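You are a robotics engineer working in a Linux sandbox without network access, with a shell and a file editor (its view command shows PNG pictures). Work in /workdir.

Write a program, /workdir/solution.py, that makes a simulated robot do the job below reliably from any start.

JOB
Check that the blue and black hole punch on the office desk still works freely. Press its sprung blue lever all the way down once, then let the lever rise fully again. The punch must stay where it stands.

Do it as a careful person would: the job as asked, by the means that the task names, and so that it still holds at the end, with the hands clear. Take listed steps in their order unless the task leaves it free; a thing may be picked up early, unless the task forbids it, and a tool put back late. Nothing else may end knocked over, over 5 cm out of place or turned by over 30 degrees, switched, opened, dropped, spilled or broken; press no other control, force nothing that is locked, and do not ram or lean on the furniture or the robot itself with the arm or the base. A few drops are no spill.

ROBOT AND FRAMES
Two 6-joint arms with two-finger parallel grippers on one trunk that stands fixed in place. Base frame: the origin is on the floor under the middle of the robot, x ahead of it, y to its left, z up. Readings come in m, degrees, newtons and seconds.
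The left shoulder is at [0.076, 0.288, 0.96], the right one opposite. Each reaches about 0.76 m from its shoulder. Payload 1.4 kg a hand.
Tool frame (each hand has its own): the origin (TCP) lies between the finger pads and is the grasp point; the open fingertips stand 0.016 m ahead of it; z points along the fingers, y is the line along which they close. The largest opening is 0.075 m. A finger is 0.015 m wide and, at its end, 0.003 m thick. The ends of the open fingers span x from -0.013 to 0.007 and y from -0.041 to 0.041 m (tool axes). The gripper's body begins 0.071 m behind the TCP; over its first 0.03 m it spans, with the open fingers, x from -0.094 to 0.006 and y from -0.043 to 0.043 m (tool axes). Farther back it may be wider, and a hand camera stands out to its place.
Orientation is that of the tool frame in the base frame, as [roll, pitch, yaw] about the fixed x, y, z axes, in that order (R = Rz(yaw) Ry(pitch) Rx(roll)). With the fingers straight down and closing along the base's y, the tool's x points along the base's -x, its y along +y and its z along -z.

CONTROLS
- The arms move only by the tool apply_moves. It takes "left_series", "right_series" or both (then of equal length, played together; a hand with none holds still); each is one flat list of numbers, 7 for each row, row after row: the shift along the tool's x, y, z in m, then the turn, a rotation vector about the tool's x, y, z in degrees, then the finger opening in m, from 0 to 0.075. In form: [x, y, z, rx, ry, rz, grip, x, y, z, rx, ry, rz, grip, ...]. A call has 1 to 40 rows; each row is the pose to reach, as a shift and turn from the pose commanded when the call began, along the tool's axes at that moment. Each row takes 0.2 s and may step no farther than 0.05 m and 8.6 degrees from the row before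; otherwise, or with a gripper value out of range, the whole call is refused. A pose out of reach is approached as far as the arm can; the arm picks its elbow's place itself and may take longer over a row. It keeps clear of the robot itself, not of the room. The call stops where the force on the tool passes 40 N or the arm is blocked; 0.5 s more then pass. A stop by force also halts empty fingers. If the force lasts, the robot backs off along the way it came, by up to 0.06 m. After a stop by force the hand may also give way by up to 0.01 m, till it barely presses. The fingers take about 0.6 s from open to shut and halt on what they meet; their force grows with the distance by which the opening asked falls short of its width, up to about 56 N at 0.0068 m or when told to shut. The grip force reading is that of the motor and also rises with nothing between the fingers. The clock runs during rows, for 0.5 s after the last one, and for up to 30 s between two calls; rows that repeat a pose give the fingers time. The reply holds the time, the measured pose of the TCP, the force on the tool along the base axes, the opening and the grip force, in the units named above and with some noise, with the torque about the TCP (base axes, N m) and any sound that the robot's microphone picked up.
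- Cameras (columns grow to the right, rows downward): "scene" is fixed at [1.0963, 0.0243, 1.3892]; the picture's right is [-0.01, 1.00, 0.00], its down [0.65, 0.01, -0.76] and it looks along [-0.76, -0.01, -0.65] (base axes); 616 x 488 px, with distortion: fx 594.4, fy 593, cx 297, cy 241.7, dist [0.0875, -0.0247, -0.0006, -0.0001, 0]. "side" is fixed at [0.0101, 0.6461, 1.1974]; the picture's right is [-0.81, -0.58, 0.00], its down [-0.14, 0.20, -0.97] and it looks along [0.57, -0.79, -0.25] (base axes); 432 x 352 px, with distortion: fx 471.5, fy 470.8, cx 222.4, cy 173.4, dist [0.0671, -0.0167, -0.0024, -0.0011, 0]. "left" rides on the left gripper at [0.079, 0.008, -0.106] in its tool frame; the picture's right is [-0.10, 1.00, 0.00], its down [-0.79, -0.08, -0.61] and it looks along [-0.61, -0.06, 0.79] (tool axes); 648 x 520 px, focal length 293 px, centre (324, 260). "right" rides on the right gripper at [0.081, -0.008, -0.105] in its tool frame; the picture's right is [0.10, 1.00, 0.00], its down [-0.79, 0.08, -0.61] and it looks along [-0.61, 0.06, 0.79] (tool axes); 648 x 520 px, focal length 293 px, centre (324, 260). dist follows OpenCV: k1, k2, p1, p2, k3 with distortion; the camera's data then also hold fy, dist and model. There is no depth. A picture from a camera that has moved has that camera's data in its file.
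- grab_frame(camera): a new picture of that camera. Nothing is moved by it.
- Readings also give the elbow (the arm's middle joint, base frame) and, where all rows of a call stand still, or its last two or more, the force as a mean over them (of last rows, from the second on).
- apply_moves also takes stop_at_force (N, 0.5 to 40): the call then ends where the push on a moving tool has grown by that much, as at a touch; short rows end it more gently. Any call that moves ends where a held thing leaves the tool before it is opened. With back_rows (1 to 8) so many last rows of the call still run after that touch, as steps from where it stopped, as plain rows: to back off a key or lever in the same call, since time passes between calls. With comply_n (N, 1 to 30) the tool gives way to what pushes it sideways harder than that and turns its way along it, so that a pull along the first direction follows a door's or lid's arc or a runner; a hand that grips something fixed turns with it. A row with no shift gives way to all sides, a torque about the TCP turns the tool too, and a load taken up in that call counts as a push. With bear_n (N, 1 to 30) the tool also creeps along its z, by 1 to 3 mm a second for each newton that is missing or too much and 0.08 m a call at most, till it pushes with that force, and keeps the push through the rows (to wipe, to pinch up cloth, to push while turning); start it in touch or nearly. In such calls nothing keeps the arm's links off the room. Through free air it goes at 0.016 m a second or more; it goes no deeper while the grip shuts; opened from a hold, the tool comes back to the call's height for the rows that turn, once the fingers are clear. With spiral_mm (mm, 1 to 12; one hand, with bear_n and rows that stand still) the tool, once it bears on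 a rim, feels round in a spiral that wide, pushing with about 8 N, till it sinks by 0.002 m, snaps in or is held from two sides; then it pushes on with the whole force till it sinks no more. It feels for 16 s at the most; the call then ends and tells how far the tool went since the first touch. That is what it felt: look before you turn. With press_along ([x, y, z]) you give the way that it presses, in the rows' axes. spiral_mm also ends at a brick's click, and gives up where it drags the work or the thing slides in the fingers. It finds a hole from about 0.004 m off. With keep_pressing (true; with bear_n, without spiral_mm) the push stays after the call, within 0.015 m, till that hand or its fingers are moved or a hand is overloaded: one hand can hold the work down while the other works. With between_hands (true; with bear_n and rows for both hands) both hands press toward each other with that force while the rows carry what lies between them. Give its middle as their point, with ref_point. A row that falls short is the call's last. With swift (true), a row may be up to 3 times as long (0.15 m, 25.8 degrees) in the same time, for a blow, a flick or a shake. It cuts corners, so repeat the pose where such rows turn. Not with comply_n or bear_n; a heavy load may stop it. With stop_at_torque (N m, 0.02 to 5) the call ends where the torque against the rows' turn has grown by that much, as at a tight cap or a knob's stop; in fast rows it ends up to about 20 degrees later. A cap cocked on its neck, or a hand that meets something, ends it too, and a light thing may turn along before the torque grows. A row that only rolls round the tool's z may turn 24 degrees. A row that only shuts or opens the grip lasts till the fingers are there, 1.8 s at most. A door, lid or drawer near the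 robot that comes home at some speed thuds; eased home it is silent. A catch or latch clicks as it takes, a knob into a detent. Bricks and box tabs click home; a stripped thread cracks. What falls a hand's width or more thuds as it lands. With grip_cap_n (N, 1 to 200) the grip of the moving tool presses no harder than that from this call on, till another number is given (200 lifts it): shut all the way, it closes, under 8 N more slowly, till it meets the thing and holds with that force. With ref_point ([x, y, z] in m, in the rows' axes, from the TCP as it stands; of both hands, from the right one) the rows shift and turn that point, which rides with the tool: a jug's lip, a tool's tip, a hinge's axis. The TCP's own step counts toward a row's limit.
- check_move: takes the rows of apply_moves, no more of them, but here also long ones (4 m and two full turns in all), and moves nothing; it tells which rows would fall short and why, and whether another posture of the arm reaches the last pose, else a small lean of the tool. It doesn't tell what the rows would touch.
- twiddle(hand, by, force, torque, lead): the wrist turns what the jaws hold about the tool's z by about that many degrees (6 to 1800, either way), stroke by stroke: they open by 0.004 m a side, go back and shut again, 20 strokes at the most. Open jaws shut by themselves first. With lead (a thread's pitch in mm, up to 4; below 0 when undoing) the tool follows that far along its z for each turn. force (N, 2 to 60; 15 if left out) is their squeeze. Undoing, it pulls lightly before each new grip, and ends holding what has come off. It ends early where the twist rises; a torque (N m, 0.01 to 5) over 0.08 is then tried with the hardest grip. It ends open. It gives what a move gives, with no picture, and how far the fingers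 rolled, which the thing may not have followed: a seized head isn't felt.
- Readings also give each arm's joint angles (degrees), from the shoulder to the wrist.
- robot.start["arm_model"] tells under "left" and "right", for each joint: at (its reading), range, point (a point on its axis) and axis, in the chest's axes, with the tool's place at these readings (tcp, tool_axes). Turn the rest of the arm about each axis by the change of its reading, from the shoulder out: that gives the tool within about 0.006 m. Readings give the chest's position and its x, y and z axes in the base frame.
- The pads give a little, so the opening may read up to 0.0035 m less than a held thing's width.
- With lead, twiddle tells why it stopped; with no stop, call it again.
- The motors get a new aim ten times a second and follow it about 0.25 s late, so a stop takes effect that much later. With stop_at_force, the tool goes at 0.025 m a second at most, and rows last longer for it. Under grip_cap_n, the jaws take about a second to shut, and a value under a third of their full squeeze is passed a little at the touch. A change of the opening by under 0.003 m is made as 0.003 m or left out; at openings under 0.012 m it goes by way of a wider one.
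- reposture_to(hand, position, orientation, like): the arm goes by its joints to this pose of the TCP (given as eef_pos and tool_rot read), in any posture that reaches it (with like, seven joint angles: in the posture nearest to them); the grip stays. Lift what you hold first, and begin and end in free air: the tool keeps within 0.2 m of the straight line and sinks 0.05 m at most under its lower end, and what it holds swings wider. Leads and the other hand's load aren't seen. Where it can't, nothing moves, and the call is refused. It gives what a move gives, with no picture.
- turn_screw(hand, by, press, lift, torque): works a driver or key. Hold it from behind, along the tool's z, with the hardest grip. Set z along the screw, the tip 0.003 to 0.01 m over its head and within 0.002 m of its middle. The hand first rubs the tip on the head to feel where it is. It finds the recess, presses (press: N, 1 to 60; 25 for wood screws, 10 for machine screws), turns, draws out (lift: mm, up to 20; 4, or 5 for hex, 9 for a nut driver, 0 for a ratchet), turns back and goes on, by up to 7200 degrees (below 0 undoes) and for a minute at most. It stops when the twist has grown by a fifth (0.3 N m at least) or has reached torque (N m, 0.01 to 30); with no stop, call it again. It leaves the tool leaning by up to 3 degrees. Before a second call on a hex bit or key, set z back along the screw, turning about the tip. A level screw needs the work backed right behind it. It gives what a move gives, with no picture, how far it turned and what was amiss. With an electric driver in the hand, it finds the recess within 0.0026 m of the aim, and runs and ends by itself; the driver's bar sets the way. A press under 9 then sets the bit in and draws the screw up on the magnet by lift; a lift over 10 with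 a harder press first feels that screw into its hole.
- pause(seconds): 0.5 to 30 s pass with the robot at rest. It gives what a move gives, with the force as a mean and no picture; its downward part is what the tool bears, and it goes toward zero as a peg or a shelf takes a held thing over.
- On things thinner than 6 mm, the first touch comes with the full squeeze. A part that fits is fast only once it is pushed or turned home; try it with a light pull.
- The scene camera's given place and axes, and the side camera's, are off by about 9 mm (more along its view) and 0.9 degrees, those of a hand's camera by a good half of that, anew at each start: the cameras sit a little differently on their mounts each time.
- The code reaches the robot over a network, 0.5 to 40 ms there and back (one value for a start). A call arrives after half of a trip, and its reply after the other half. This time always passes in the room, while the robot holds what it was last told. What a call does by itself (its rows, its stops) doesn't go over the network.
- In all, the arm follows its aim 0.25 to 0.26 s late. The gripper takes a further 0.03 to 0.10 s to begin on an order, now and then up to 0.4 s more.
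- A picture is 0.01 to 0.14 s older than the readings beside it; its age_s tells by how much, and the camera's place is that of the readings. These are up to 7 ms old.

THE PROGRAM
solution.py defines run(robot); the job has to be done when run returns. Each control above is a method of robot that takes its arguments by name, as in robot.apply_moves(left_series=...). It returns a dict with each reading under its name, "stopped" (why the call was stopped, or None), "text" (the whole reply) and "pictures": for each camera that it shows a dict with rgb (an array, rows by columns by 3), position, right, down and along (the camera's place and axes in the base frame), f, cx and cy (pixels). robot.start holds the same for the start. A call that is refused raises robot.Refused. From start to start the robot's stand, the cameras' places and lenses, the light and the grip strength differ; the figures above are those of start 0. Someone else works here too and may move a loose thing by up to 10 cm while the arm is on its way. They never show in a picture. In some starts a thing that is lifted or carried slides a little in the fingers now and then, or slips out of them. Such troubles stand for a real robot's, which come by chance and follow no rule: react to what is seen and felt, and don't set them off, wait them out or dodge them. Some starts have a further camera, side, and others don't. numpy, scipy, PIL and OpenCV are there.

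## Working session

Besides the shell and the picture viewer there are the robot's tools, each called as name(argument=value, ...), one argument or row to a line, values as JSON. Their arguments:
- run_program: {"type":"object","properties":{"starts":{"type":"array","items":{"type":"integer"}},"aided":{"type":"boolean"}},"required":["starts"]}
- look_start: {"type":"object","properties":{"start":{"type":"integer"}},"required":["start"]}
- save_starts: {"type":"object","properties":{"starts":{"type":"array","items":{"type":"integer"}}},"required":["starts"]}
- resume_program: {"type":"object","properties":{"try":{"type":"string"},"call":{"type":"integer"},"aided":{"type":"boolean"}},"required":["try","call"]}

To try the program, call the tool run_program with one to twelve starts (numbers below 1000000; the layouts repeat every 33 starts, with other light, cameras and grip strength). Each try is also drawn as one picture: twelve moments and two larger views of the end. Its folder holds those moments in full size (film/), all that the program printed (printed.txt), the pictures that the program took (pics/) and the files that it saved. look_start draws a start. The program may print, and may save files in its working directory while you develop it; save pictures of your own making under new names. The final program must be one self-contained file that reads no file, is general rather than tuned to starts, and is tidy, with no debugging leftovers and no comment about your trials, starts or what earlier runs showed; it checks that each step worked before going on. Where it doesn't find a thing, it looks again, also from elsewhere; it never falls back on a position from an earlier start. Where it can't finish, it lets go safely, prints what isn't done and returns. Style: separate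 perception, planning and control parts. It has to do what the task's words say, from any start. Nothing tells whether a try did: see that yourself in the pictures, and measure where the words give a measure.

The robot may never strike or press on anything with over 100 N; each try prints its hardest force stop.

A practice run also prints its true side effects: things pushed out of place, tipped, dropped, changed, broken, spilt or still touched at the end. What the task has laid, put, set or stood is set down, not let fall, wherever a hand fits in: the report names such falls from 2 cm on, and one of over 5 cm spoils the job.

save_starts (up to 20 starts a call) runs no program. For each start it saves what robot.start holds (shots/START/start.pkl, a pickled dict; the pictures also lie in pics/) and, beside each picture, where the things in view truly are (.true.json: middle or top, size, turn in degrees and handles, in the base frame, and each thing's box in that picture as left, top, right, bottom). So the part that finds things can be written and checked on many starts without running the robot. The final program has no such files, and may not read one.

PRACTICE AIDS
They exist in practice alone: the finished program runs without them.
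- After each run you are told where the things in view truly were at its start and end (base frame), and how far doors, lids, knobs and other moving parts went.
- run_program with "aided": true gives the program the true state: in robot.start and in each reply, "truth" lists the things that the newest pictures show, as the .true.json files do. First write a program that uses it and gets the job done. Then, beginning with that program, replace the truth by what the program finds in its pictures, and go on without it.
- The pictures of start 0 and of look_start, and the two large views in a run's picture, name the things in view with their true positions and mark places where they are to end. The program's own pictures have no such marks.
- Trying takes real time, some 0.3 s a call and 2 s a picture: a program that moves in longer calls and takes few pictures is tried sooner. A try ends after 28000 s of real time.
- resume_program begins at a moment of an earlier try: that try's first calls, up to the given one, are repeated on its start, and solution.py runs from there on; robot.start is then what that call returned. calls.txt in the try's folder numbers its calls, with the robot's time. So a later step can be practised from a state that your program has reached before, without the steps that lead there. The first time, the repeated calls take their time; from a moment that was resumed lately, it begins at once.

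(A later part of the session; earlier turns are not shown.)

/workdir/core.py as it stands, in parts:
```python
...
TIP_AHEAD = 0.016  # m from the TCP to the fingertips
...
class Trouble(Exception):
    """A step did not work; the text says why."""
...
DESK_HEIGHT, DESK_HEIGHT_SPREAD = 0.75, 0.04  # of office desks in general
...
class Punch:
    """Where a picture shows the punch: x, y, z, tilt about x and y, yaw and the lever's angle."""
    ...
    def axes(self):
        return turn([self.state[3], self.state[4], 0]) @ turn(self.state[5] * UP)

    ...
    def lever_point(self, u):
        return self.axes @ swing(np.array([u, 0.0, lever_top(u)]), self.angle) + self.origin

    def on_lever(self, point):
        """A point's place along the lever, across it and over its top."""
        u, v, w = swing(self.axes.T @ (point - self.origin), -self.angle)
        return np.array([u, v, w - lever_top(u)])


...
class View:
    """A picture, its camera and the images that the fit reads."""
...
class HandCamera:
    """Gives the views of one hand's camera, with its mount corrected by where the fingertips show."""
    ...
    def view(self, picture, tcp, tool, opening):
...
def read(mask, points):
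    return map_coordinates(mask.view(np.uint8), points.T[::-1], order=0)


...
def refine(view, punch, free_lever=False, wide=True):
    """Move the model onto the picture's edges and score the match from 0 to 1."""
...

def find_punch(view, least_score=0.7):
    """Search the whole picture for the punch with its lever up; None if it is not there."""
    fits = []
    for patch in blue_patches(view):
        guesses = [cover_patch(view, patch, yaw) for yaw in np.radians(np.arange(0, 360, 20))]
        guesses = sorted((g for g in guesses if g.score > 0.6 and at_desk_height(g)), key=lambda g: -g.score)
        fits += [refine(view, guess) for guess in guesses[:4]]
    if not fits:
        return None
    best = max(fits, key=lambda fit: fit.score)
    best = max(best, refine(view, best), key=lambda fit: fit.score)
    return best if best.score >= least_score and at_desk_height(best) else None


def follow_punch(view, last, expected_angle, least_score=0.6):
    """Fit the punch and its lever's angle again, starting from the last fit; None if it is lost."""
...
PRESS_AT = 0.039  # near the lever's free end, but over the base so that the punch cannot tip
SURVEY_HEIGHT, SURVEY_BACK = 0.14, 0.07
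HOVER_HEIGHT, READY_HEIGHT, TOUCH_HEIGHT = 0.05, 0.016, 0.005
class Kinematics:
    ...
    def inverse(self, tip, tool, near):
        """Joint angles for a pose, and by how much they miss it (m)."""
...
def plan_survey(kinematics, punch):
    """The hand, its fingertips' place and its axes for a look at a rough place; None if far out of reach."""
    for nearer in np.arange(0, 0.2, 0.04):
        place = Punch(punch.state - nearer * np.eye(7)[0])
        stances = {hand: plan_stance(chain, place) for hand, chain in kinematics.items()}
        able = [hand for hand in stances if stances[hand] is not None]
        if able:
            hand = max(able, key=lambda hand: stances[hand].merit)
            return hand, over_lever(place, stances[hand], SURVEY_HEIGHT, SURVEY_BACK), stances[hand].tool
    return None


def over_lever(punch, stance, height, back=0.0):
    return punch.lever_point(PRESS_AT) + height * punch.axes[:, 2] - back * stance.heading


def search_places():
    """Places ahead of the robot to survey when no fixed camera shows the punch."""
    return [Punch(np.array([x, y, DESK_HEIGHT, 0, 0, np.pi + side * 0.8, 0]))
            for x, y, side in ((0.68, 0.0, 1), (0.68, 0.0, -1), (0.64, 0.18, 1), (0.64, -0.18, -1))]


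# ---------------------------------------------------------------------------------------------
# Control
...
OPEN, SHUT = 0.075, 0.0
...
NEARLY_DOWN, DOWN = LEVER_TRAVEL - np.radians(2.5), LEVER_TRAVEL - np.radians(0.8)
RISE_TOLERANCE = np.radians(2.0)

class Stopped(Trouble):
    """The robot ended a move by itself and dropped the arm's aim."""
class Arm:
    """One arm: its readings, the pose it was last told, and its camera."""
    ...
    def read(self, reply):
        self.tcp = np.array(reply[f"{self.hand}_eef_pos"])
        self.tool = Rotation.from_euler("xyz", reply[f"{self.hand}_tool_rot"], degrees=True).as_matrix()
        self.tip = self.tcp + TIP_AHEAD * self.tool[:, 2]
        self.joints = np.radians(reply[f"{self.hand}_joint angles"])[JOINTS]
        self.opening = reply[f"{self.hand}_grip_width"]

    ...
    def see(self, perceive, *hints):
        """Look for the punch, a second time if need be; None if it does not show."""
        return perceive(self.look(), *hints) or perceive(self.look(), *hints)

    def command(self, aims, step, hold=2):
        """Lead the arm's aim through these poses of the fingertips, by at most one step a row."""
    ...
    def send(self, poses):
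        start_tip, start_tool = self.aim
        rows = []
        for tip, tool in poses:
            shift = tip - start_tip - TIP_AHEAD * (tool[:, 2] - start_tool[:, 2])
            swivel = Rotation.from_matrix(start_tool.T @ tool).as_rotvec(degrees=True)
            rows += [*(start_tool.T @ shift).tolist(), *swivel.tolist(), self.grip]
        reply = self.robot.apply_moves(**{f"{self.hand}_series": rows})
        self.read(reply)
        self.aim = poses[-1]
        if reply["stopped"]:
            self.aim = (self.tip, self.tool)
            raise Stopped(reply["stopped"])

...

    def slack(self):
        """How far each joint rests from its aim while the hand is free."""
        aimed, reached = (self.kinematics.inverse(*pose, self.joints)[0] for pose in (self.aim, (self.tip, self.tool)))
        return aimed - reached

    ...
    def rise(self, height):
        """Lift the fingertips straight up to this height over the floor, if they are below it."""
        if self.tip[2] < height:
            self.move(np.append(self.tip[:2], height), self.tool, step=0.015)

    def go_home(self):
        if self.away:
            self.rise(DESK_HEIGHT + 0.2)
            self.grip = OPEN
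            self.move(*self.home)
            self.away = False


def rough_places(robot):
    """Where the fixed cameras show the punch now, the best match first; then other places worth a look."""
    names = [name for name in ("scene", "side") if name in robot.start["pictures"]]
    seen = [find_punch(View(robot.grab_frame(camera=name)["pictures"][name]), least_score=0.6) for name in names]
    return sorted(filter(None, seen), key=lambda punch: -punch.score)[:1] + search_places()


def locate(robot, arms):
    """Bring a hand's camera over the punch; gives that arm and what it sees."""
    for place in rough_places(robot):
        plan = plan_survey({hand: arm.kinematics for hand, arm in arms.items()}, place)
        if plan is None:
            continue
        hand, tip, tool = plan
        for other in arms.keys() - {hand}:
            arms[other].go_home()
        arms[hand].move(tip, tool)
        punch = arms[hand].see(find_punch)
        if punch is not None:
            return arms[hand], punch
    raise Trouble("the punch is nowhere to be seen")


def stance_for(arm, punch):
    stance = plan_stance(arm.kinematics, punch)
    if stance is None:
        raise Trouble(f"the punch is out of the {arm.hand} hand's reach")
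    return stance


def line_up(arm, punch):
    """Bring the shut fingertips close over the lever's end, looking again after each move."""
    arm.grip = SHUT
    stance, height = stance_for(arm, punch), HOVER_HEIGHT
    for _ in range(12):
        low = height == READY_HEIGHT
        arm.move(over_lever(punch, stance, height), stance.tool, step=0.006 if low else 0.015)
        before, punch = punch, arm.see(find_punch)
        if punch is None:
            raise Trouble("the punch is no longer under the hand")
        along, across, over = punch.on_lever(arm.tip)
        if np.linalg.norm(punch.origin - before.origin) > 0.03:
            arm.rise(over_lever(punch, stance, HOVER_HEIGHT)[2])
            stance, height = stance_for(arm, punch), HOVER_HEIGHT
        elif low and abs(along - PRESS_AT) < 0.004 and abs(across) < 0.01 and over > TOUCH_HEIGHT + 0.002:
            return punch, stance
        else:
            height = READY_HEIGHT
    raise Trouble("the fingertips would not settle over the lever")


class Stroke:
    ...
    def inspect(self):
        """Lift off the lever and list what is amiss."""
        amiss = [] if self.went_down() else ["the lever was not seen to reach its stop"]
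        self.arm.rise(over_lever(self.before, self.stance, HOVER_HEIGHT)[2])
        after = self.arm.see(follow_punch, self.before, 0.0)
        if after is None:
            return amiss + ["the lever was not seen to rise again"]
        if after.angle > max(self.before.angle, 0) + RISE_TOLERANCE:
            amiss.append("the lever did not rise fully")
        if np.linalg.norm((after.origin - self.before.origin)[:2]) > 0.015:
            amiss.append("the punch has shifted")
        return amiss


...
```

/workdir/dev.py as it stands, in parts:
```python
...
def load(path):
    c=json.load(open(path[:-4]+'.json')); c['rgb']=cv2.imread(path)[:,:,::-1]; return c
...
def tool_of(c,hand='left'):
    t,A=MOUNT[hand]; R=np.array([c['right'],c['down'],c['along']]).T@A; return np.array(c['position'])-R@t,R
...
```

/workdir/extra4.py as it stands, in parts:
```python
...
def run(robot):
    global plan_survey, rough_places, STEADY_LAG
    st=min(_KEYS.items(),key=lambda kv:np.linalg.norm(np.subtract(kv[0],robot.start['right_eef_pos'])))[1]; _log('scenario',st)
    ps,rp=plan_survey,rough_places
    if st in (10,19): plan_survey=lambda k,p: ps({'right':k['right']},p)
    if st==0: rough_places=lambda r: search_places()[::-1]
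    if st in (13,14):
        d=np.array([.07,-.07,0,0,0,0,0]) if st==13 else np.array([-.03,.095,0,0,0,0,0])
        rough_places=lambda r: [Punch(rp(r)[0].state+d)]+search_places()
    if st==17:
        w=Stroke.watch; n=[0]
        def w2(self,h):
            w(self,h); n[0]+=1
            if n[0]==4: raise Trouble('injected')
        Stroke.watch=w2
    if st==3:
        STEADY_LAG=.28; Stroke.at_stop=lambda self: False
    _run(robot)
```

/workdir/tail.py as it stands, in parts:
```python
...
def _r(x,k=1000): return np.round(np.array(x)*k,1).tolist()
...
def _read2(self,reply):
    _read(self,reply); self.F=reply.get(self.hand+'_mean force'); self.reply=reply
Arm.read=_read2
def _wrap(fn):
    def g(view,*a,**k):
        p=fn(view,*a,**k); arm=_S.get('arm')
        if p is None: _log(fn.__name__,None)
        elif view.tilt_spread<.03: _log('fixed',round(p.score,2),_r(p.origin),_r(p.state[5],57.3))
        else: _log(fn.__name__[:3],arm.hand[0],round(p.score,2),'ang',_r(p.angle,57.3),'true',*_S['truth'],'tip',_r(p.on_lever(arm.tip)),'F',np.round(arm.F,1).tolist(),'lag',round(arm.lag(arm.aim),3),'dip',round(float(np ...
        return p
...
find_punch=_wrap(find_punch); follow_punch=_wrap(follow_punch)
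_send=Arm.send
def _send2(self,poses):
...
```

View /workdir/pics/a.png

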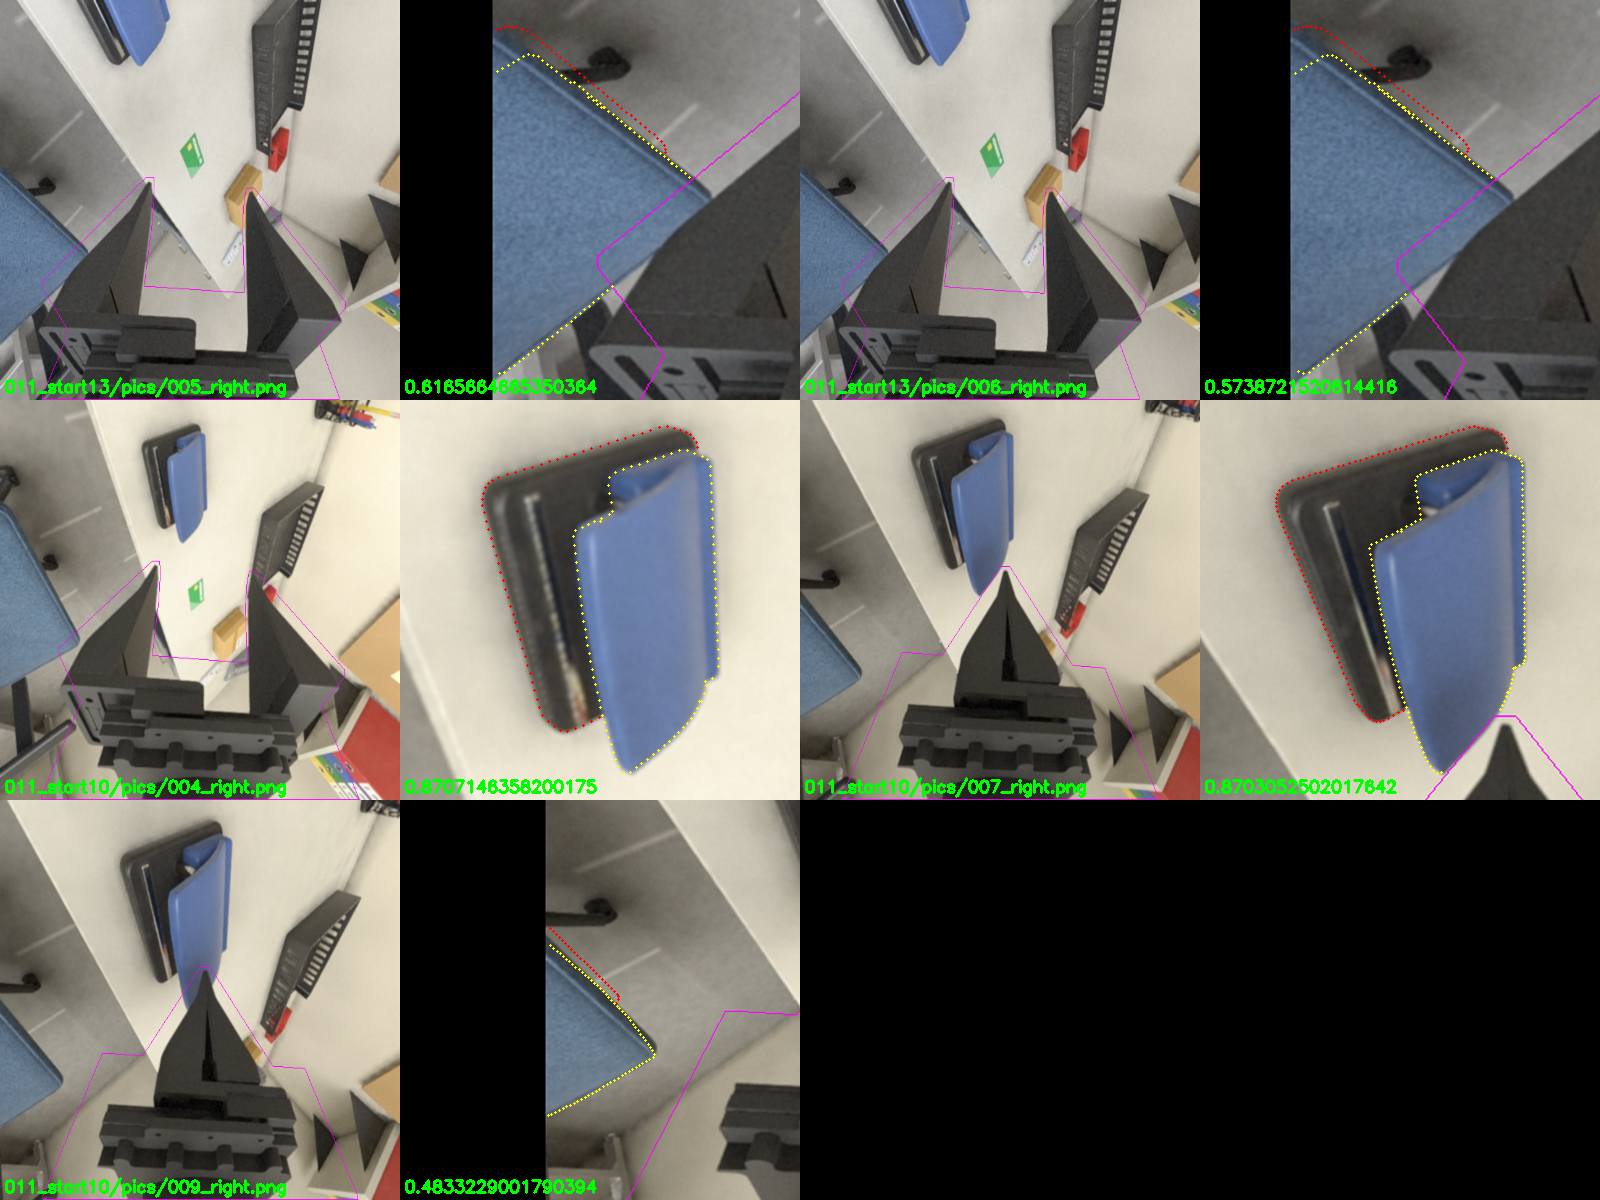

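run_program(
  starts=[13,3],
  aided=true,
)

```text
start 13: the program ran to its end; ended at 69 s after 46 calls; force stops 0; side effects: none; picture: runs/012_start13/film.png
truly, at the start (base frame, m): hole punch lever middle [0.675, 0.011, 0.808], turned to -0.0 degrees (shut 0.0, open 16.0); hole punch middle [0.682, 0.018, 0.769], turned -45.0 degrees
truly, at the end (base frame, m): hole punch lever middle [0.675, 0.01, 0.808], turned to -0.0 degrees (shut 0.0, open 16.0); hole punch middle [0.682, 0.018, 0.769], turned -45.0 degrees
truly, parts that move: hole punch lever turns from 0 (shut) to 16 (open) degrees: -0 at the start, -0 to 16 on the way, -0 at the end
Attempt broken off: the arm did not get to its place.
While withdrawing: the arm did not get to its place.
While withdrawing: the arm did not get to its place.
While withdrawing: the arm did not get to its place.
Done: the lever went down to its stop and rose fully again; the punch stayed in place.

start 3: the program ran to its end; ended at 52 s after 36 calls; force stops 0; side effects: none; picture: runs/012_start3/film.png
truly, at the start (base frame, m): hole punch lever middle [0.746, 0.081, 0.808], turned to -0.0 degrees (shut 0.0, open 16.0)
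truly, at the end (base frame, m): hole punch lever middle [0.746, 0.082, 0.808], turned to -0.0 degrees (shut 0.0, open 16.0)
truly, parts that move: hole punch lever turns from 0 (shut) to 16 (open) degrees: -0 at the start, -0 to 16 on the way, -0 at the end
While pressing: stopped in row 6 (left hand): the arm was blocked (hand on something outside); the commanded pose is now the measured one.
While withdrawing: the arm did not get to its place.
While withdrawing: the arm did not get to its place.
While withdrawing: the arm did not get to its place.
While withdrawing: the arm did not get to its place.
Not done: the lever could not be checked afterwards (the arm did not get to its place); the hand is not back in its place.
```

```bash
cd /workdir && head -9 $(find runs/012_start13 -name moves.txt) | cut -c1-420; echo; tail -8 $(find runs/012_start3 -name moves.txt) | cut -c1-420
```

```text
right 17 t 5.1 aim [660.9, -111.5, 985.9] tip [656.6, -111.1, 989.4] rot 0.7 [12.3, 37.4, 69.9, 22.9, 85.6, 86.2] []
right 17 t 10.7 aim [320.9, -108.9, 964.5] tip [324.2, -110.2, 962.6] rot 0.9 [31.5, 19.1, 82.4, 77.8, 89.9, 32.4] []
left 23 t 13.3 aim [591.6, 5.9, 962.9] tip [426.7, 70.7, 967.5] rot 71.9 [38.9, 32.3, 63.1, 70.5, 103.8, -10.7] []
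left 11 t 14.0 aim [479.2, 43.5, 963.2] tip [426.7, 70.7, 967.5] rot 20.4 [38.9, 32.3, 63.1, 70.5, 103.8, -10.7] []
left 11 t 14.7 aim [366.9, 81.2, 963.6] tip [426.7, 70.7, 967.5] rot 31.2 [38.9, 32.3, 63.1, 70.5, 103.8, -10.7] []
left 11 t 17.4 aim [254.5, 118.8, 964.0] tip [353.1, 152.4, 950.7] rot 32.2 [24.1, 21.6, 81.8, 76.9, 90.6, 22.9] []
left 5 t 19.0 aim [215.8, 74.7, 981.2] tip [298.8, 134.2, 956.3] rot 31.8 [29.9, 12.7, 92.4, 75.4, 89.2, 29.9] []
right 17 t 23.9 aim [657.5, -110.0, 987.7] tip [655.4, -109.6, 992.4] rot 0.3 [12.8, 37.2, 69.3, 23.9, 86.8, 86.1] []
right 12 t 27.5 aim [664.2, -10.4, 877.5] tip [666.8, -11.6, 884.0] rot 0.7 [20.9, 60.0, 48.0, 29.5, 87.2, 86.7] []

left 6 t 37.2 aim [553.4, 105.2, 601.3] tip [731.5, 47.4, 849.4] rot 0.0 [26.0, 66.6, 60.1, -9.1, 97.3, -87.5] ['stops so far: 1', 'stopped in row 6 (left hand): the arm was blocked (hand on something outside); the commanded pose is now the measured one']
left 5 t 38.8 aim [731.5, 47.4, 893.8] tip [724.5, 46.2, 848.9] rot 6.8 [26.0, 66.3, 54.5, 3.6, 96.2, -87.1] ['stops so far: 1']
left 9 t 41.1 aim [731.5, 47.4, 994.9] tip [732.5, 35.2, 956.2] rot 7.6 [26.3, 70.7, 20.5, 33.7, 95.4, -87.2] ['stops so far: 1']
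left 22 t 44.1 aim [297.2, 163.1, 1006.6] tip [516.4, 99.2, 987.8] rot 53.0 [33.6, 52.5, 26.9, 82.7, 114.1, -15.7] ['stops so far: 1']
left 12 t 46.0 aim [79.1, 214.9, 986.7] tip [448.4, 236.0, 961.0] rot 72.4 [14.4, 36.7, 57.1, 84.0, 100.2, -3.3] ['stops so far: 1']
left 9 t 48.4 aim [-71.1, 129.9, 993.6] tip [304.1, 340.7, 909.2] rot 71.0 [-7.8, 15.1, 102.6, 72.1, 89.7, -11.1] ['stops so far: 1']
left 5 t 49.9 aim [-71.1, 129.9, 1034.4] tip [282.5, 338.3, 941.7] rot 71.1 [-7.8, 9.1, 102.4, 78.3, 89.7, -11.1] ['stops so far: 1']
left 10 t 51.7 aim [-55.5, -57.6, 1060.6] tip [184.5, 278.7, 899.9] rot 70.8 [0.7, -15.1, 133.9, 67.1, 82.7, -4.5] ['stops so far: 1']
```

```bash
cd /workdir && python summ.py 011 2>&1| cut -c1-220; python summ.py 012 | cut -c1-220; cat > t10.py <<'E'
import sys,glob,re,core
from dev import *
from multiprocessing import Pool
def one(d):
    cv2.setNumThreads(1)
    kinds=[l[:3] for l in open(glob.glob(d+'/**/dev.txt',recursive=True)[0]) if re.match(r'f.. \w \S+ ang',l)]
    hc=HandCamera(); c=load(d+"/pics/000_left.png"); hc.view(c,*tool_of(c),.075); out=[]
    fs=sorted(glob.glob(d+'/pics/*_left.png'))[1:]; n=kinds.count('fin')
    for k,f in enumerate(fs):
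        c=load(f); tcp,R=tool_of(c); v=hc.view(c,tcp,R,0.075 if k==0 else 0)
        if k<n: p=find_punch(v,0)
        if 0<k<n or k==len(fs)-1:
            q=follow_punch(v,p,0,0); z=refine(v,p); z3=refine(v,Punch(np.append(p.state[:6],np.radians(3)))); q0=refine(v,z,True,False)
            out.append('%4.0f: %.1f %.1f (%.2f %.2f %.2f)'%(q.on_lever(tcp+.016*R[:,2])[2]*1000,np.degrees(q.angle),np.degrees(q0.angle),q.score,z.score,z3.score))
    return d[5:]+' '+' | '.join([out[0]]+out[-2:])
with Pool(2) as P: print('\n'.join(P.map(one,sorted(glob.glob('runs/009_*')+glob.glob('runs/010_*')))))
E
OMP_NUM_THREADS=1 python t10.py
```

```text
011_start0 l x 0.753 nfin 3 None 2 minsc 0.82 bottomF (12.7, 0.158) maxF 18.0 angerr -0.5 2.0 u 38.3 40.8 zero -0.5 end 2.0 2.0 moved [0.    0.001] Not done: the lever did not rise fully.
011_start3 l x 0.753 nfin 3 None 0 minsc 0.93 bottomF (13.8, 0.185) maxF 18.5 angerr 0.3 0.7 u 33.0 35.0 zero 0.6 end 16.4 16.8 moved [0. 0.] While pressing: stopped in row 6 (left hand): the arm was blocked (hand on som
011_start10 r x 0.682 nfin 6 None 2 minsc 0.78 bottomF (16.2, 0.161) maxF 20.4 angerr 0.6 1.1 u 33.4 38.9 zero 1.0 end 0.6 3.5 moved [0. 0.] Attempt broken off: the punch is no longer under the hand. | Done: the lever we
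runs/011_start13 Attempt broken off: the arm did not get to its place. | Traceback (most recent call last): |   File "solution.py", line 717, in withdraw |     arm.go_ ['scenario 13', 'fixed 0.98 [686.2, 6.4, 773.1] 224.
011_start14 l x 0.718 nfin 3 None 0 minsc 0.85 bottomF (14.9, 0.169) maxF 18.0 angerr 0.4 0.9 u 35.1 41.3 zero 0.6 end 0.9 2.3 moved [0. 0.] Done:
011_start17 l x 0.718 nfin 6 None 0 minsc 0.94 bottomF (15.2, 0.169) maxF 19.4 angerr 0.3 0.8 u 36.5 38.3 zero 0.8 end 0.7 1.3 moved [0. 0.] Attempt broken off: injected. | Done: the lever went down to its stop and rose 
011_start19 r x 0.718 nfin 3 None 0 minsc 0.87 bottomF (16.6, 0.227) maxF 17.4 angerr 0.4 0.9 u 35.7 38.7 zero 0.8 end 0.8 0.6 moved [0. 0.] Done:
012_start3 l x 0.753 nfin 3 None 0 minsc 0.93 bottomF (13.1, 0.185) maxF 17.7 angerr 0.4 0.7 u 33.7 35.4 zero 0.7 end 16.4 16.9 moved [0. 0.] While pressing: stopped in row 6 (left hand): the arm was blocked (hand on som
012_start13 r x 0.682 nfin 3 None 2 minsc 0.85 bottomF (16.1, 0.205) maxF 18.2 angerr 0.9 2.8 u 34.4 35.8 zero 2.8 end 1.3 2.2 moved [0.    0.001] Attempt broken off: the arm did not get to its place. | While withdrawing
009_start10   59: 0.8 0.8 (0.96 0.96 0.95) |   16: 0.6 0.6 (0.87 0.93 0.86) |   39: 0.7 0.7 (0.97 0.97 0.93)
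009_start11   52: 0.7 0.7 (0.92 0.94 0.88) |   21: 0.6 0.7 (0.93 0.94 0.88) |   39: 0.4 0.4 (0.93 0.94 0.92)
009_start13   55: 1.1 1.1 (0.97 0.97 0.96) |   11: 1.4 1.3 (0.90 0.84 0.82) |   37: 1.3 1.3 (0.90 0.93 0.90)
009_start14   54: 2.1 2.1 (0.83 0.84 0.83) |   20: 0.6 0.6 (0.85 0.86 0.81) |   41: 0.5 0.5 (0.89 0.90 0.86)
009_start16   55: 0.8 0.8 (0.92 0.93 0.91) |   19: 0.2 0.2 (0.94 0.95 0.85) |   40: 0.8 0.8 (0.94 0.95 0.90)
009_start17   56: 0.4 0.4 (0.94 0.95 0.89) |   19: 0.7 0.7 (0.96 0.97 0.93) |   31: 0.6 0.6 (0.97 0.97 0.95)
009_start18   53: 0.9 0.9 (0.94 0.94 0.93) |   19: 0.7 0.7 (0.94 0.95 0.92) |   34: 0.7 0.7 (0.94 0.95 0.91)
009_start19   56: 1.2 1.2 (0.91 0.91 0.91) |   13: 1.3 1.3 (0.94 0.96 0.75) |   42: 0.7 0.7 (0.96 0.96 0.90)
009_start20   60: 0.2 0.2 (0.92 0.93 0.87) |   12: 0.5 0.5 (0.88 0.88 0.81) |   47: 0.7 0.7 (0.90 0.90 0.88)
009_start5   57: 1.6 1.6 (0.84 0.84 0.84) |   20: 1.0 1.0 (0.90 0.90 0.70) |   39: 0.8 0.8 (0.91 0.91 0.87)
009_start7   45: 0.2 0.2 (0.94 0.93 0.91) |   16: 0.5 0.5 (0.94 0.95 0.90) |   32: 0.1 0.1 (0.95 0.95 0.88)
009_start8   49: 1.4 1.4 (0.94 0.95 0.93) |   19: 1.4 1.4 (0.92 0.93 0.91) |   16: 1.2 1.2 (0.93 0.93 0.92)
010_start18   52: 1.0 1.0 (0.95 0.96 0.93) |   19: 0.7 0.7 (0.94 0.94 0.89) |   33: 0.7 0.7 (0.93 0.91 0.93)
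010_start33   55: 0.7 0.7 (0.94 0.93 0.92) |   20: 0.8 0.8 (0.93 0.93 0.89) |   40: 0.8 0.8 (0.93 0.94 0.91)
010_start36   51: 0.3 0.3 (0.95 0.95 0.90) |   23: 1.1 1.1 (0.91 0.91 0.88) |   39: 1.5 1.5 (0.91 0.91 0.90)
010_start39   44: 3.2 3.2 (0.81 0.80 0.81) |   19: 1.1 1.1 (0.92 0.92 0.90) |   31: 1.6 1.6 (0.93 0.87 0.81)
010_start42   51: 1.0 1.0 (0.95 0.95 0.87) |   18: 1.2 1.1 (0.89 0.90 0.86) |   33: 0.3 0.3 (0.94 0.94 0.91)
010_start8   48: 1.4 1.4 (0.95 0.95 0.93) |   11: 1.4 1.3 (0.95 0.95 0.94) |   32: 1.3 1.3 (0.92 0.93 0.91)
```

```bash
cd /workdir && python - <<'E'
s=open('core.py').read()
def rep(a,b,n=1):
    global s
    assert s.count(a)==n,(a,s.count(a)); s=s.replace(a,b)
def between(a,b,new):
    global s
    i=s.index(a); j=s.index(b,i); s=s[:i]+new+s[j:]
rep('''def find_punch(view, least_score=0.7):
    """Search the whole picture for the punch with its lever up; None if it is not there."""
    fits = []
''','''def find_punch(view, hint=None, least_score=0.7):
    """Search the whole picture, and at the hint, for the punch with its lever up; None if it is not there."""
    fits = [refine(view, hint)] if hint else []
''')
rep("SURVEY_HEIGHT, SURVEY_BACK = 0.14, 0.07","SURVEY_HEIGHT, SURVEY_BACK, SURVEY_ASIDE = 0.17, 0.08, 0.04")
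rep('''            return hand, over_lever(place, stances[hand], SURVEY_HEIGHT, SURVEY_BACK), stances[hand].tool
''','''            tool, heading = stances[hand].tool, stances[hand].heading
            return hand, over_lever(place, SURVEY_HEIGHT) - SURVEY_BACK * heading + SURVEY_ASIDE * tool[:, 0], tool
''')
rep('''def over_lever(punch, stance, height, back=0.0):
    return punch.lever_point(PRESS_AT) + height * punch.axes[:, 2] - back * stance.heading
''','''def over_lever(punch, height):
    return punch.lever_point(PRESS_AT) + height * punch.axes[:, 2]
''')
import re
s=re.sub(r'over_lever\(([\w.]+), (?:self\.)?stance, ',r'over_lever(\1, ',s)
between("def search_places():","# -----",'''def search_places():
    """Places ahead of the robot to survey when the fixed cameras are of no help, as punches facing it."""
    places = ((0.68, 0.0), (0.72, 0.12), (0.72, -0.12), (0.58, 0.12), (0.58, -0.12))
    return [Punch(np.array([x, y, DESK_HEIGHT, 0, 0, np.pi + np.copysign(0.8, y), 0])) for x, y in places]


''')
rep("RISE_TOLERANCE = np.radians(2.0)","RAISED = np.radians(2.0)")
between("        reply = self.robot.apply_moves(","    def slack(self):",'''        self.finish(self.robot.apply_moves(**{f"{self.hand}_series": rows}), poses[-1])

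    def finish(self, reply, aim):
        """Take note of how a move to this aim has ended."""
        if reply["stopped"]:
            self.read(self.robot.pause(seconds=1.0))
            self.aim = (self.tip, self.tool)
            raise Stopped(reply["stopped"])
        self.read(reply)
        self.aim = aim

    def move(self, tip, tool, step=0.015):
        """Go straight to a pose through free air, allowing for how far the arm now rests from its aim."""
        self.command([(tip + self.aim[0] - self.tip, tool @ self.tool.T @ self.aim[1])], step)
        self.confirm(tip)

    def travel(self, tip, tool):
        """Go a long way, by the joints; straight if the robot finds no such way."""
        self.away = True
        joints = self.kinematics.inverse(tip, tool, self.kinematics.rest)[0]
        try:
            reply = self.robot.reposture_to(
                hand=self.hand, position=(tip - TIP_AHEAD * tool[:, 2]).tolist(),
                orientation=Rotation.from_matrix(tool).as_euler("xyz", degrees=True).tolist(),
                like=np.insert(np.degrees(joints), 2, 0.0).tolist())
        except self.robot.Refused:
            self.move(tip, tool, step=0.025)
        else:
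            self.finish(reply, (tip, tool))
            self.confirm(tip)

    def confirm(self, tip):
        if np.linalg.norm(self.tip - tip) > 0.04:
            self.aim = (self.tip, self.tool)
            raise Trouble("the arm did not get to its place")

''')
rep("self.move(np.append(self.tip[:2], height), self.tool, step=0.015)","self.move(np.append(self.tip[:2], height), self.tool)")
between("    def go_home(self):","def stance_for(",'''    def go_home(self):
        if self.away:
            self.rise(DESK_HEIGHT + 0.19)
            self.travel(*self.home)
            self.away, self.grip = False, OPEN
            self.command([self.aim], step=0.01)


def rough_places(robot, arms):
    """Where to look: where the fixed cameras show the punch, twice as it may be moved; then elsewhere."""
    names = [name for name in ("scene", "side") if name in robot.start["pictures"]]
    for _ in range(2):
        for arm in arms.values():
            arm.go_home()
        seen = [find_punch(View(robot.grab_frame(camera=name)["pictures"][name]), least_score=0.6) for name in names]
        if any(seen):
            yield max(filter(None, seen), key=lambda punch: punch.score)
    yield from search_places()


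def locate(robot, arms):
    """Bring a hand's camera over the punch; gives that arm and what it sees."""
    for place in rough_places(robot, arms):
        plan = plan_survey({hand: arm.kinematics for hand, arm in arms.items()}, place)
        if plan is None:
            continue
        hand, tip, tool = plan
        for other in arms.keys() - {hand}:
            arms[other].go_home()
        arms[hand].travel(tip, tool)
        punch = arms[hand].see(find_punch)
        if punch is not None:
            return arms[hand], punch
    raise Trouble("the punch is nowhere to be seen")


''')
rep("before, punch = punch, arm.see(find_punch)","before, punch = punch, arm.see(find_punch, punch)")
between("        self.arm.rise(over_lever(self.before, HOVER_HEIGHT)[2])","        if np.linalg.norm((after.origin",'''        for height in HOVER_HEIGHT * np.array([1.0, 1.5, 2.0]):
            self.arm.rise(over_lever(self.before, height)[2])
            after = self.arm.see(follow_punch, self.before, 0.0)
            if after is not None and after.angle < RAISED:
                break
        else:
            return amiss + ["the lever was not seen to rise fully"]
''')
rep('"""Lift off the lever and list what is amiss."""','"""Lift off the lever, look at it, from higher up if in doubt, and list what is amiss."""')
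open('core.py','w').write(s)

t=open('tail.py').read()
t=t[:t.index("_send=Arm.send")]+'''_fin=Arm.finish
def _fin2(self,reply,aim):
    try: _fin(self,reply,aim)
    finally:
        rot=np.degrees(Rotation.from_matrix(aim[1].T@self.tool).magnitude())
        extra=[l for l in reply['text'].split('\\n') if not l.startswith(('left','right','chest','time'))]
        print(self.hand,'t',reply['time'],'aim',_r(aim[0]),'tip',_r(self.tip),'rot',round(rot,1),_r(self.joints,57.3),extra,file=_MV,flush=True)
_MV=open('moves.txt','w')
Arm.finish=_fin2
'''
t=t.replace("np.round(arm.F,1).tolist()","np.round(arm.F or [0,0,0],1).tolist()").replace("self.F=reply.get(self.hand+'_mean force')","self.F=list(reply.get(self.hand+'_mean force',[0,0,0]))")
open('tail.py','w').write(t)
e=open('extra4.py').read()
e=e.replace("rough_places=lambda r: search_places()[::-1]","rough_places=lambda r,a: search_places()[::-1]").replace("rough_places=lambda r: [Punch(rp(r)[0].state+d)]+search_places()","rough_places=lambda r,a: (Punch(p.state+d*(k==0)) for k,p in enumerate(rp(r,a)))")
open('extra4.py','w').write(e)
E
cat core.py tail.py extra4.py > solution.py; python -m pyflakes core.py 2>&1 | head; python -c "import solution"; grep -n "stance" core.py | head -50
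```

```text
python3.13: No module named pyflakes
313:    aim, distance = ray, view.focal[0] * 0.045 / np.sqrt(area)
315:        punch = Punch(np.r_[view.position + distance * aim - 0.05 * UP, 0, 0, yaw, 0])
323:        distance *= np.clip(np.sqrt(drawn_area / area), 0.7, 1.4)
414:def plan_stance(kinematics, punch):
435:        stances = {hand: plan_stance(chain, place) for hand, chain in kinematics.items()}
436:        able = [hand for hand in stances if stances[hand] is not None]
438:            hand = max(able, key=lambda hand: stances[hand].merit)
439:            tool, heading = stances[hand].tool, stances[hand].heading
603:def stance_for(arm, punch):
604:    stance = plan_stance(arm.kinematics, punch)
605:    if stance is None:
607:    return stance
613:    stance, height = stance_for(arm, punch), HOVER_HEIGHT
616:        arm.move(over_lever(punch, height), stance.tool, step=0.006 if low else 0.015)
623:            stance, height = stance_for(arm, punch), HOVER_HEIGHT
625:            return punch, stance
634:    def __init__(self, arm, punch, stance):
635:        self.arm, self.stance = arm, stance
650:        joints = chain.inverse(tip, self.stance.tool, self.arm.joints)[0]
```

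run_program(
  starts=[10,0,13,14,3],
  aided=true,
)

```text
start 10: the program ran to its end; ended at 41 s after 34 calls; force stops 0; side effects: none; picture: runs/013_start10/film.png
truly, at the start (base frame, m): hole punch lever middle [0.675, 0.01, 0.808], turned to -0.0 degrees (shut 0.0, open 16.0); hole punch middle [0.682, 0.018, 0.769], turned -45.0 degrees
truly, at the end (base frame, m): hole punch lever middle [0.675, 0.01, 0.808], turned to -0.0 degrees (shut 0.0, open 16.0); hole punch middle [0.682, 0.018, 0.769], turned -45.0 degrees
truly, parts that move: hole punch lever turns from 0 (shut) to 16 (open) degrees: -0 at the start, -0 to 16 on the way, -0 at the end
Done: the lever went down to its stop and rose fully again; the punch stayed in place.

start 0: the program ran to its end; ended at 42 s after 31 calls; force stops 0; side effects: none; picture: runs/013_start0/film.png
truly, at the start (base frame, m): hole punch lever middle [0.746, 0.081, 0.808], turned to -0.0 degrees (shut 0.0, open 16.0)
truly, at the end (base frame, m): hole punch lever middle [0.746, 0.081, 0.808], turned to -0.0 degrees (shut 0.0, open 16.0)
truly, parts that move: hole punch lever turns from 0 (shut) to 16 (open) degrees: -0 at the start, -0 to -0 on the way, -0 at the end
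Attempt broken off: the punch is no longer under the hand.
Attempt broken off: the punch is no longer under the hand.
Attempt broken off: the punch is no longer under the hand.
Attempt broken off: the punch is no longer under the hand.
Not done: the lever was not pressed all the way down.

start 13: the program ran to its end; ended at 48 s after 38 calls; force stops 0; side effects: none; picture: runs/013_start13/film.png
truly, at the start (base frame, m): hole punch lever middle [0.675, 0.011, 0.808], turned to -0.0 degrees (shut 0.0, open 16.0); hole punch middle [0.682, 0.018, 0.769], turned -45.0 degrees
truly, at the end (base frame, m): hole punch lever middle [0.675, 0.01, 0.808], turned to -0.0 degrees (shut 0.0, open 16.0); hole punch middle [0.682, 0.018, 0.769], turned -45.0 degrees
truly, parts that move: hole punch lever turns from 0 (shut) to 16 (open) degrees: -0 at the start, -0 to 16 on the way, -0 at the end
While pressing: stopped in row 20 (right hand): the arm was blocked (hand on something outside); the commanded pose is now the measured one.
Not done: the lever could not be checked afterwards (the arm did not get to its place).

start 14: the program ran to its end; ended at 44 s after 34 calls; force stops 0; side effects: none; picture: runs/013_start14/film.png
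truly, at the start (base frame, m): hole punch lever middle [0.71, 0.046, 0.808], turned to -0.0 degrees (shut 0.0, open 16.0)
truly, at the end (base frame, m): hole punch lever middle [0.71, 0.046, 0.808], turned to -0.0 degrees (shut 0.0, open 16.0); safe ok key middle [0.318, 0.547, 1.016], slid to -0.0 (shut 0.0, open 0.003); safe nine key middle [0.318, 0.547, 1.044], slid to -0.0 (shut 0.0, open 0.003)
truly, parts that move: hole punch lever turns from 0 (shut) to 16 (open) degrees: -0 at the start, -0 to 16 on the way, -0 at the end; safe ok key slides from 0 (shut) to 3 (open) mm: -0 at the start, -0 to -0 on the way, -0 at the end; safe nine key slides from 0 (shut) to 3 (open) mm: -0 at the start, -0 to -0 on the way, -0 at the end; safe six key slides from 0 (shut) to 3 (open) mm: -0 at the start, -0 to -0 on the way, -0 at the end; safe three key slides from 0 (shut) to 3 (open) mm: -0 at the start, -0 to -0 on the way, -0 at the end
Done: the lever went down to its stop and rose fully again; the punch stayed in place.

start 3: the program ran to its end; ended at 43 s after 34 calls; force stops 0; side effects: none; picture: runs/013_start3/film.png
truly, at the start (base frame, m): hole punch lever middle [0.746, 0.081, 0.808], turned to -0.0 degrees (shut 0.0, open 16.0)
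truly, at the end (base frame, m): hole punch lever middle [0.746, 0.082, 0.808], turned to -0.0 degrees (shut 0.0, open 16.0)
truly, parts that move: hole punch lever turns from 0 (shut) to 16 (open) degrees: -0 at the start, -0 to 16 on the way, -0 at the end
While pressing: stopped in row 6 (left hand): the arm was blocked (hand on something outside); the commanded pose is now the measured one.
Not done: the lever could not be checked afterwards (the arm did not get to its place).
```

```bash
cd /workdir && f(){ cat $(find runs/013_start$1 -name $2) | sed -E 's/\[0\.[0-9]+, 0\.[0-9]+, 0\.769\]//' | cut -c1-170; }; f 0 dev.txt | head -6; f 0 moves.txt | head -4; echo; f 13 dev.txt | tail -15; f 13 moves.txt | (head -4; tail -8); echo; f 3 moves.txt | tail -6; echo; f 14 moves.txt | (head -3; tail -4); head -6 runs/013_start14/calls.txt
```

```text
scenario 0
fin r 0.78 ang 0.0 true -0.0  tip [95.3, -70.5, 43.9] F [0, 0, 0] lag 0.003 dip 61 o [499.0, -280.6, 858.7]
find_punch None
find_punch None
fin r 0.77 ang 0.0 true -0.0  tip [95.2, -69.5, 48.2] F [0, 0, 0] lag 0.003 dip 60 o [500.0, -280.4, 854.2]
fin r 0.7 ang 0.0 true -0.0 None tip [443.7, 35.3, -2519.5] F [4.2, 1.6, 1.8] lag 0.005 dip 60 o [764.5, 103.0, 774.7]
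right t 1.6 aim [494.7, -160.0, 992.9] tip [494.6, -159.6, 990.0] rot 0.6 [23.6, 12.5, 92.2, 45.9, 90.4, -89.3] []
right t 4.4 aim [471.5, -247.3, 982.9] tip [471.3, -245.2, 979.2] rot 1.1 [15.2, 4.1, 104.6, 41.7, 93.5, -83.7] []
right t 6.8 aim [266.8, -77.8, 1012.1] tip [266.6, -79.4, 1012.3] rot 0.2 [41.6, 12.8, 78.9, 86.4, 90.3, 41.5] []
right t 8.3 aim [266.8, -77.8, 1012.1] tip [266.7, -79.3, 1012.5] rot 0.2 [41.6, 12.9, 78.8, 86.4, 90.3, 41.5] []

fin r 0.95 ang 0.0 true -0.0  tip [98.2, 41.2, 167.7] F [0, 0, 0] lag 0.007 dip 39 o [702.0, 24.8, 769.6]
fin r 0.88 ang 0.0 true -0.0  tip [38.1, 2.5, 51.6] F [-13.2, -5.4, -1.1] lag 0.008 dip 48 o [702.1, 24.4, 768.9]
fin r 0.91 ang 0.0 true -0.0  tip [36.2, 4.1, 17.6] F [-2.6, -0.9, 1.6] lag 0.008 dip 48 o [697.8, 24.8, 768.2]
fol r 0.91 ang 1.1 true -0.0  tip [36.1, 4.0, 18.1] F [-2.6, -0.9, 1.6] lag 0.008 dip 48 o [697.5, 24.8, 768.6]
fol r 0.89 ang 1.1 true -0.0  tip [32.5, 5.3, 5.8] F [8.7, 3.5, 2.8] lag 0.032 dip 46 o [691.6, 25.7, 767.0]
fol r 0.91 ang 2.8 true 1.8  tip [34.5, 4.4, 5.8] F [8.8, 4.1, 2.7] lag 0.053 dip 46 o [688.6, 27.4, 765.9]
fol r 0.89 ang 5.1 true 3.9  tip [34.6, 3.9, 5.2] F [4.7, 2.2, 5.1] lag 0.073 dip 46 o [685.8, 29.0, 764.2]
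fol r 0.91 ang 7.6 true 6.4  tip [35.0, 4.1, 5.2] F [4.8, 1.9, 7.8] lag 0.094 dip 47 o [683.3, 29.8, 761.8]
fol r 0.93 ang 10.5 true 9.3  tip [34.7, 3.8, 5.6] F [6.5, 2.6, 9.3] lag 0.114 dip 46 o [680.6, 31.0, 760.1]
fol r 0.95 ang 12.4 true 10.9  tip [34.5, 3.8, 5.2] F [5.2, 2.2, 10.2] lag 0.138 dip 46 o [678.9, 31.8, 759.1]
fol r 0.96 ang 13.6 true 12.1  tip [34.7, 4.2, 4.9] F [2.1, 0.9, 12.1] lag 0.159 dip 46 o [677.6, 32.6, 758.0]
fol r 0.94 ang 15.9 true 14.5  tip [34.8, 4.0, 5.0] F [0.4, 0.3, 13.8] lag 0.178 dip 46 o [677.1, 32.4, 756.5]
fol r 0.93 ang 17.4 true 16.0  tip [34.4, 3.8, 4.8] F [1.9, 0.7, 16.6] lag 0.197 dip 46 o [674.2, 32.0, 752.4]
fol r 0.93 ang 17.3 true 16.0  tip [34.6, 4.3, 4.4] F [6.4, 3.1, 18.2] lag 0.221 dip 46 o [673.5, 31.6, 751.1]
fol r 0.94 ang 17.3 true 16.0  tip [34.4, 4.0, 4.6] F [1.4, 0.6, 19.2] lag 0.229 dip 46 o [672.3, 33.2, 750.4]
right t 2.3 aim [639.3, -76.3, 1015.9] tip [638.8, -77.4, 1022.6] rot 1.0 [17.0, 34.0, 68.4, 26.7, 90.0, 89.5] []
right t 6.1 aim [663.4, -3.7, 882.1] tip [665.2, -6.3, 889.8] rot 0.9 [21.4, 61.2, 43.9, 33.2, 87.3, 87.0] []
right t 8.9 aim [664.7, -2.4, 846.6] tip [665.2, -3.9, 854.9] rot 0.4 [21.4, 63.1, 48.1, 27.3, 86.7, 86.7] []
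right t 11.8 aim [659.3, -3.9, 833.8] tip [665.7, -0.2, 842.5] rot 2.0 [21.7, 62.4, 53.8, 20.0, 86.6, 86.7] []

left t 31.7 aim [569.4, 94.7, 612.9] tip [711.7, 42.1, 808.2] rot 37.2 [26.9, 67.8, 62.2, -6.8, 96.5, -86.1] []
left t 34.3 aim [550.2, 102.9, 596.2] tip [728.2, 42.6, 844.1] rot 47.8 [26.6, 66.9, 61.7, -12.0, 98.0, -87.1] ['stops so far: 1', 'stopped in row 6 (left hand): the arm 
left t 37.5 aim [728.2, 42.6, 892.0] tip [719.8, 44.5, 848.4] rot 6.2 [26.5, 64.9, 58.9, -1.0, 97.0, -86.9] ['stops so far: 1']
left t 39.9 aim [719.8, 44.5, 940.0] tip [718.4, 43.0, 929.9] rot 1.9 [26.6, 59.8, 48.2, 16.6, 96.6, -86.7] ['stops so far: 1']
left t 41.4 aim [298.2, 150.9, 967.9] tip [300.9, 150.5, 969.8] rot 0.3 [27.5, 10.3, 91.9, 77.2, 89.7, 27.3] ['stops so far: 1']
left t 42.9 aim [298.2, 150.9, 967.9] tip [298.7, 151.5, 966.3] rot 0.5 [27.5, 10.2, 92.9, 76.8, 89.6, 27.8] ['stops so far: 1']

left t 2.5 aim [588.0, 190.5, 990.6] tip [585.4, 190.0, 993.4] rot 0.1 [16.6, 31.2, 65.9, 53.0, 90.1, -89.7] []
left t 7.0 aim [691.6, 27.5, 855.0] tip [691.3, 29.5, 861.3] rot 0.3 [27.7, 65.0, 44.8, 26.1, 93.0, -86.7] []
left t 9.3 aim [694.0, 23.0, 827.7] tip [694.0, 25.3, 834.4] rot 0.2 [27.9, 68.7, 43.4, 24.2, 93.2, -86.7] []
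1 0.1 s grab_frame
2 0.5 s grab_frame
3 2.5 s reposture_to
4 2.5 s grab_frame
5 7.0 s apply_moves
6 7.0 s grab_frame
```

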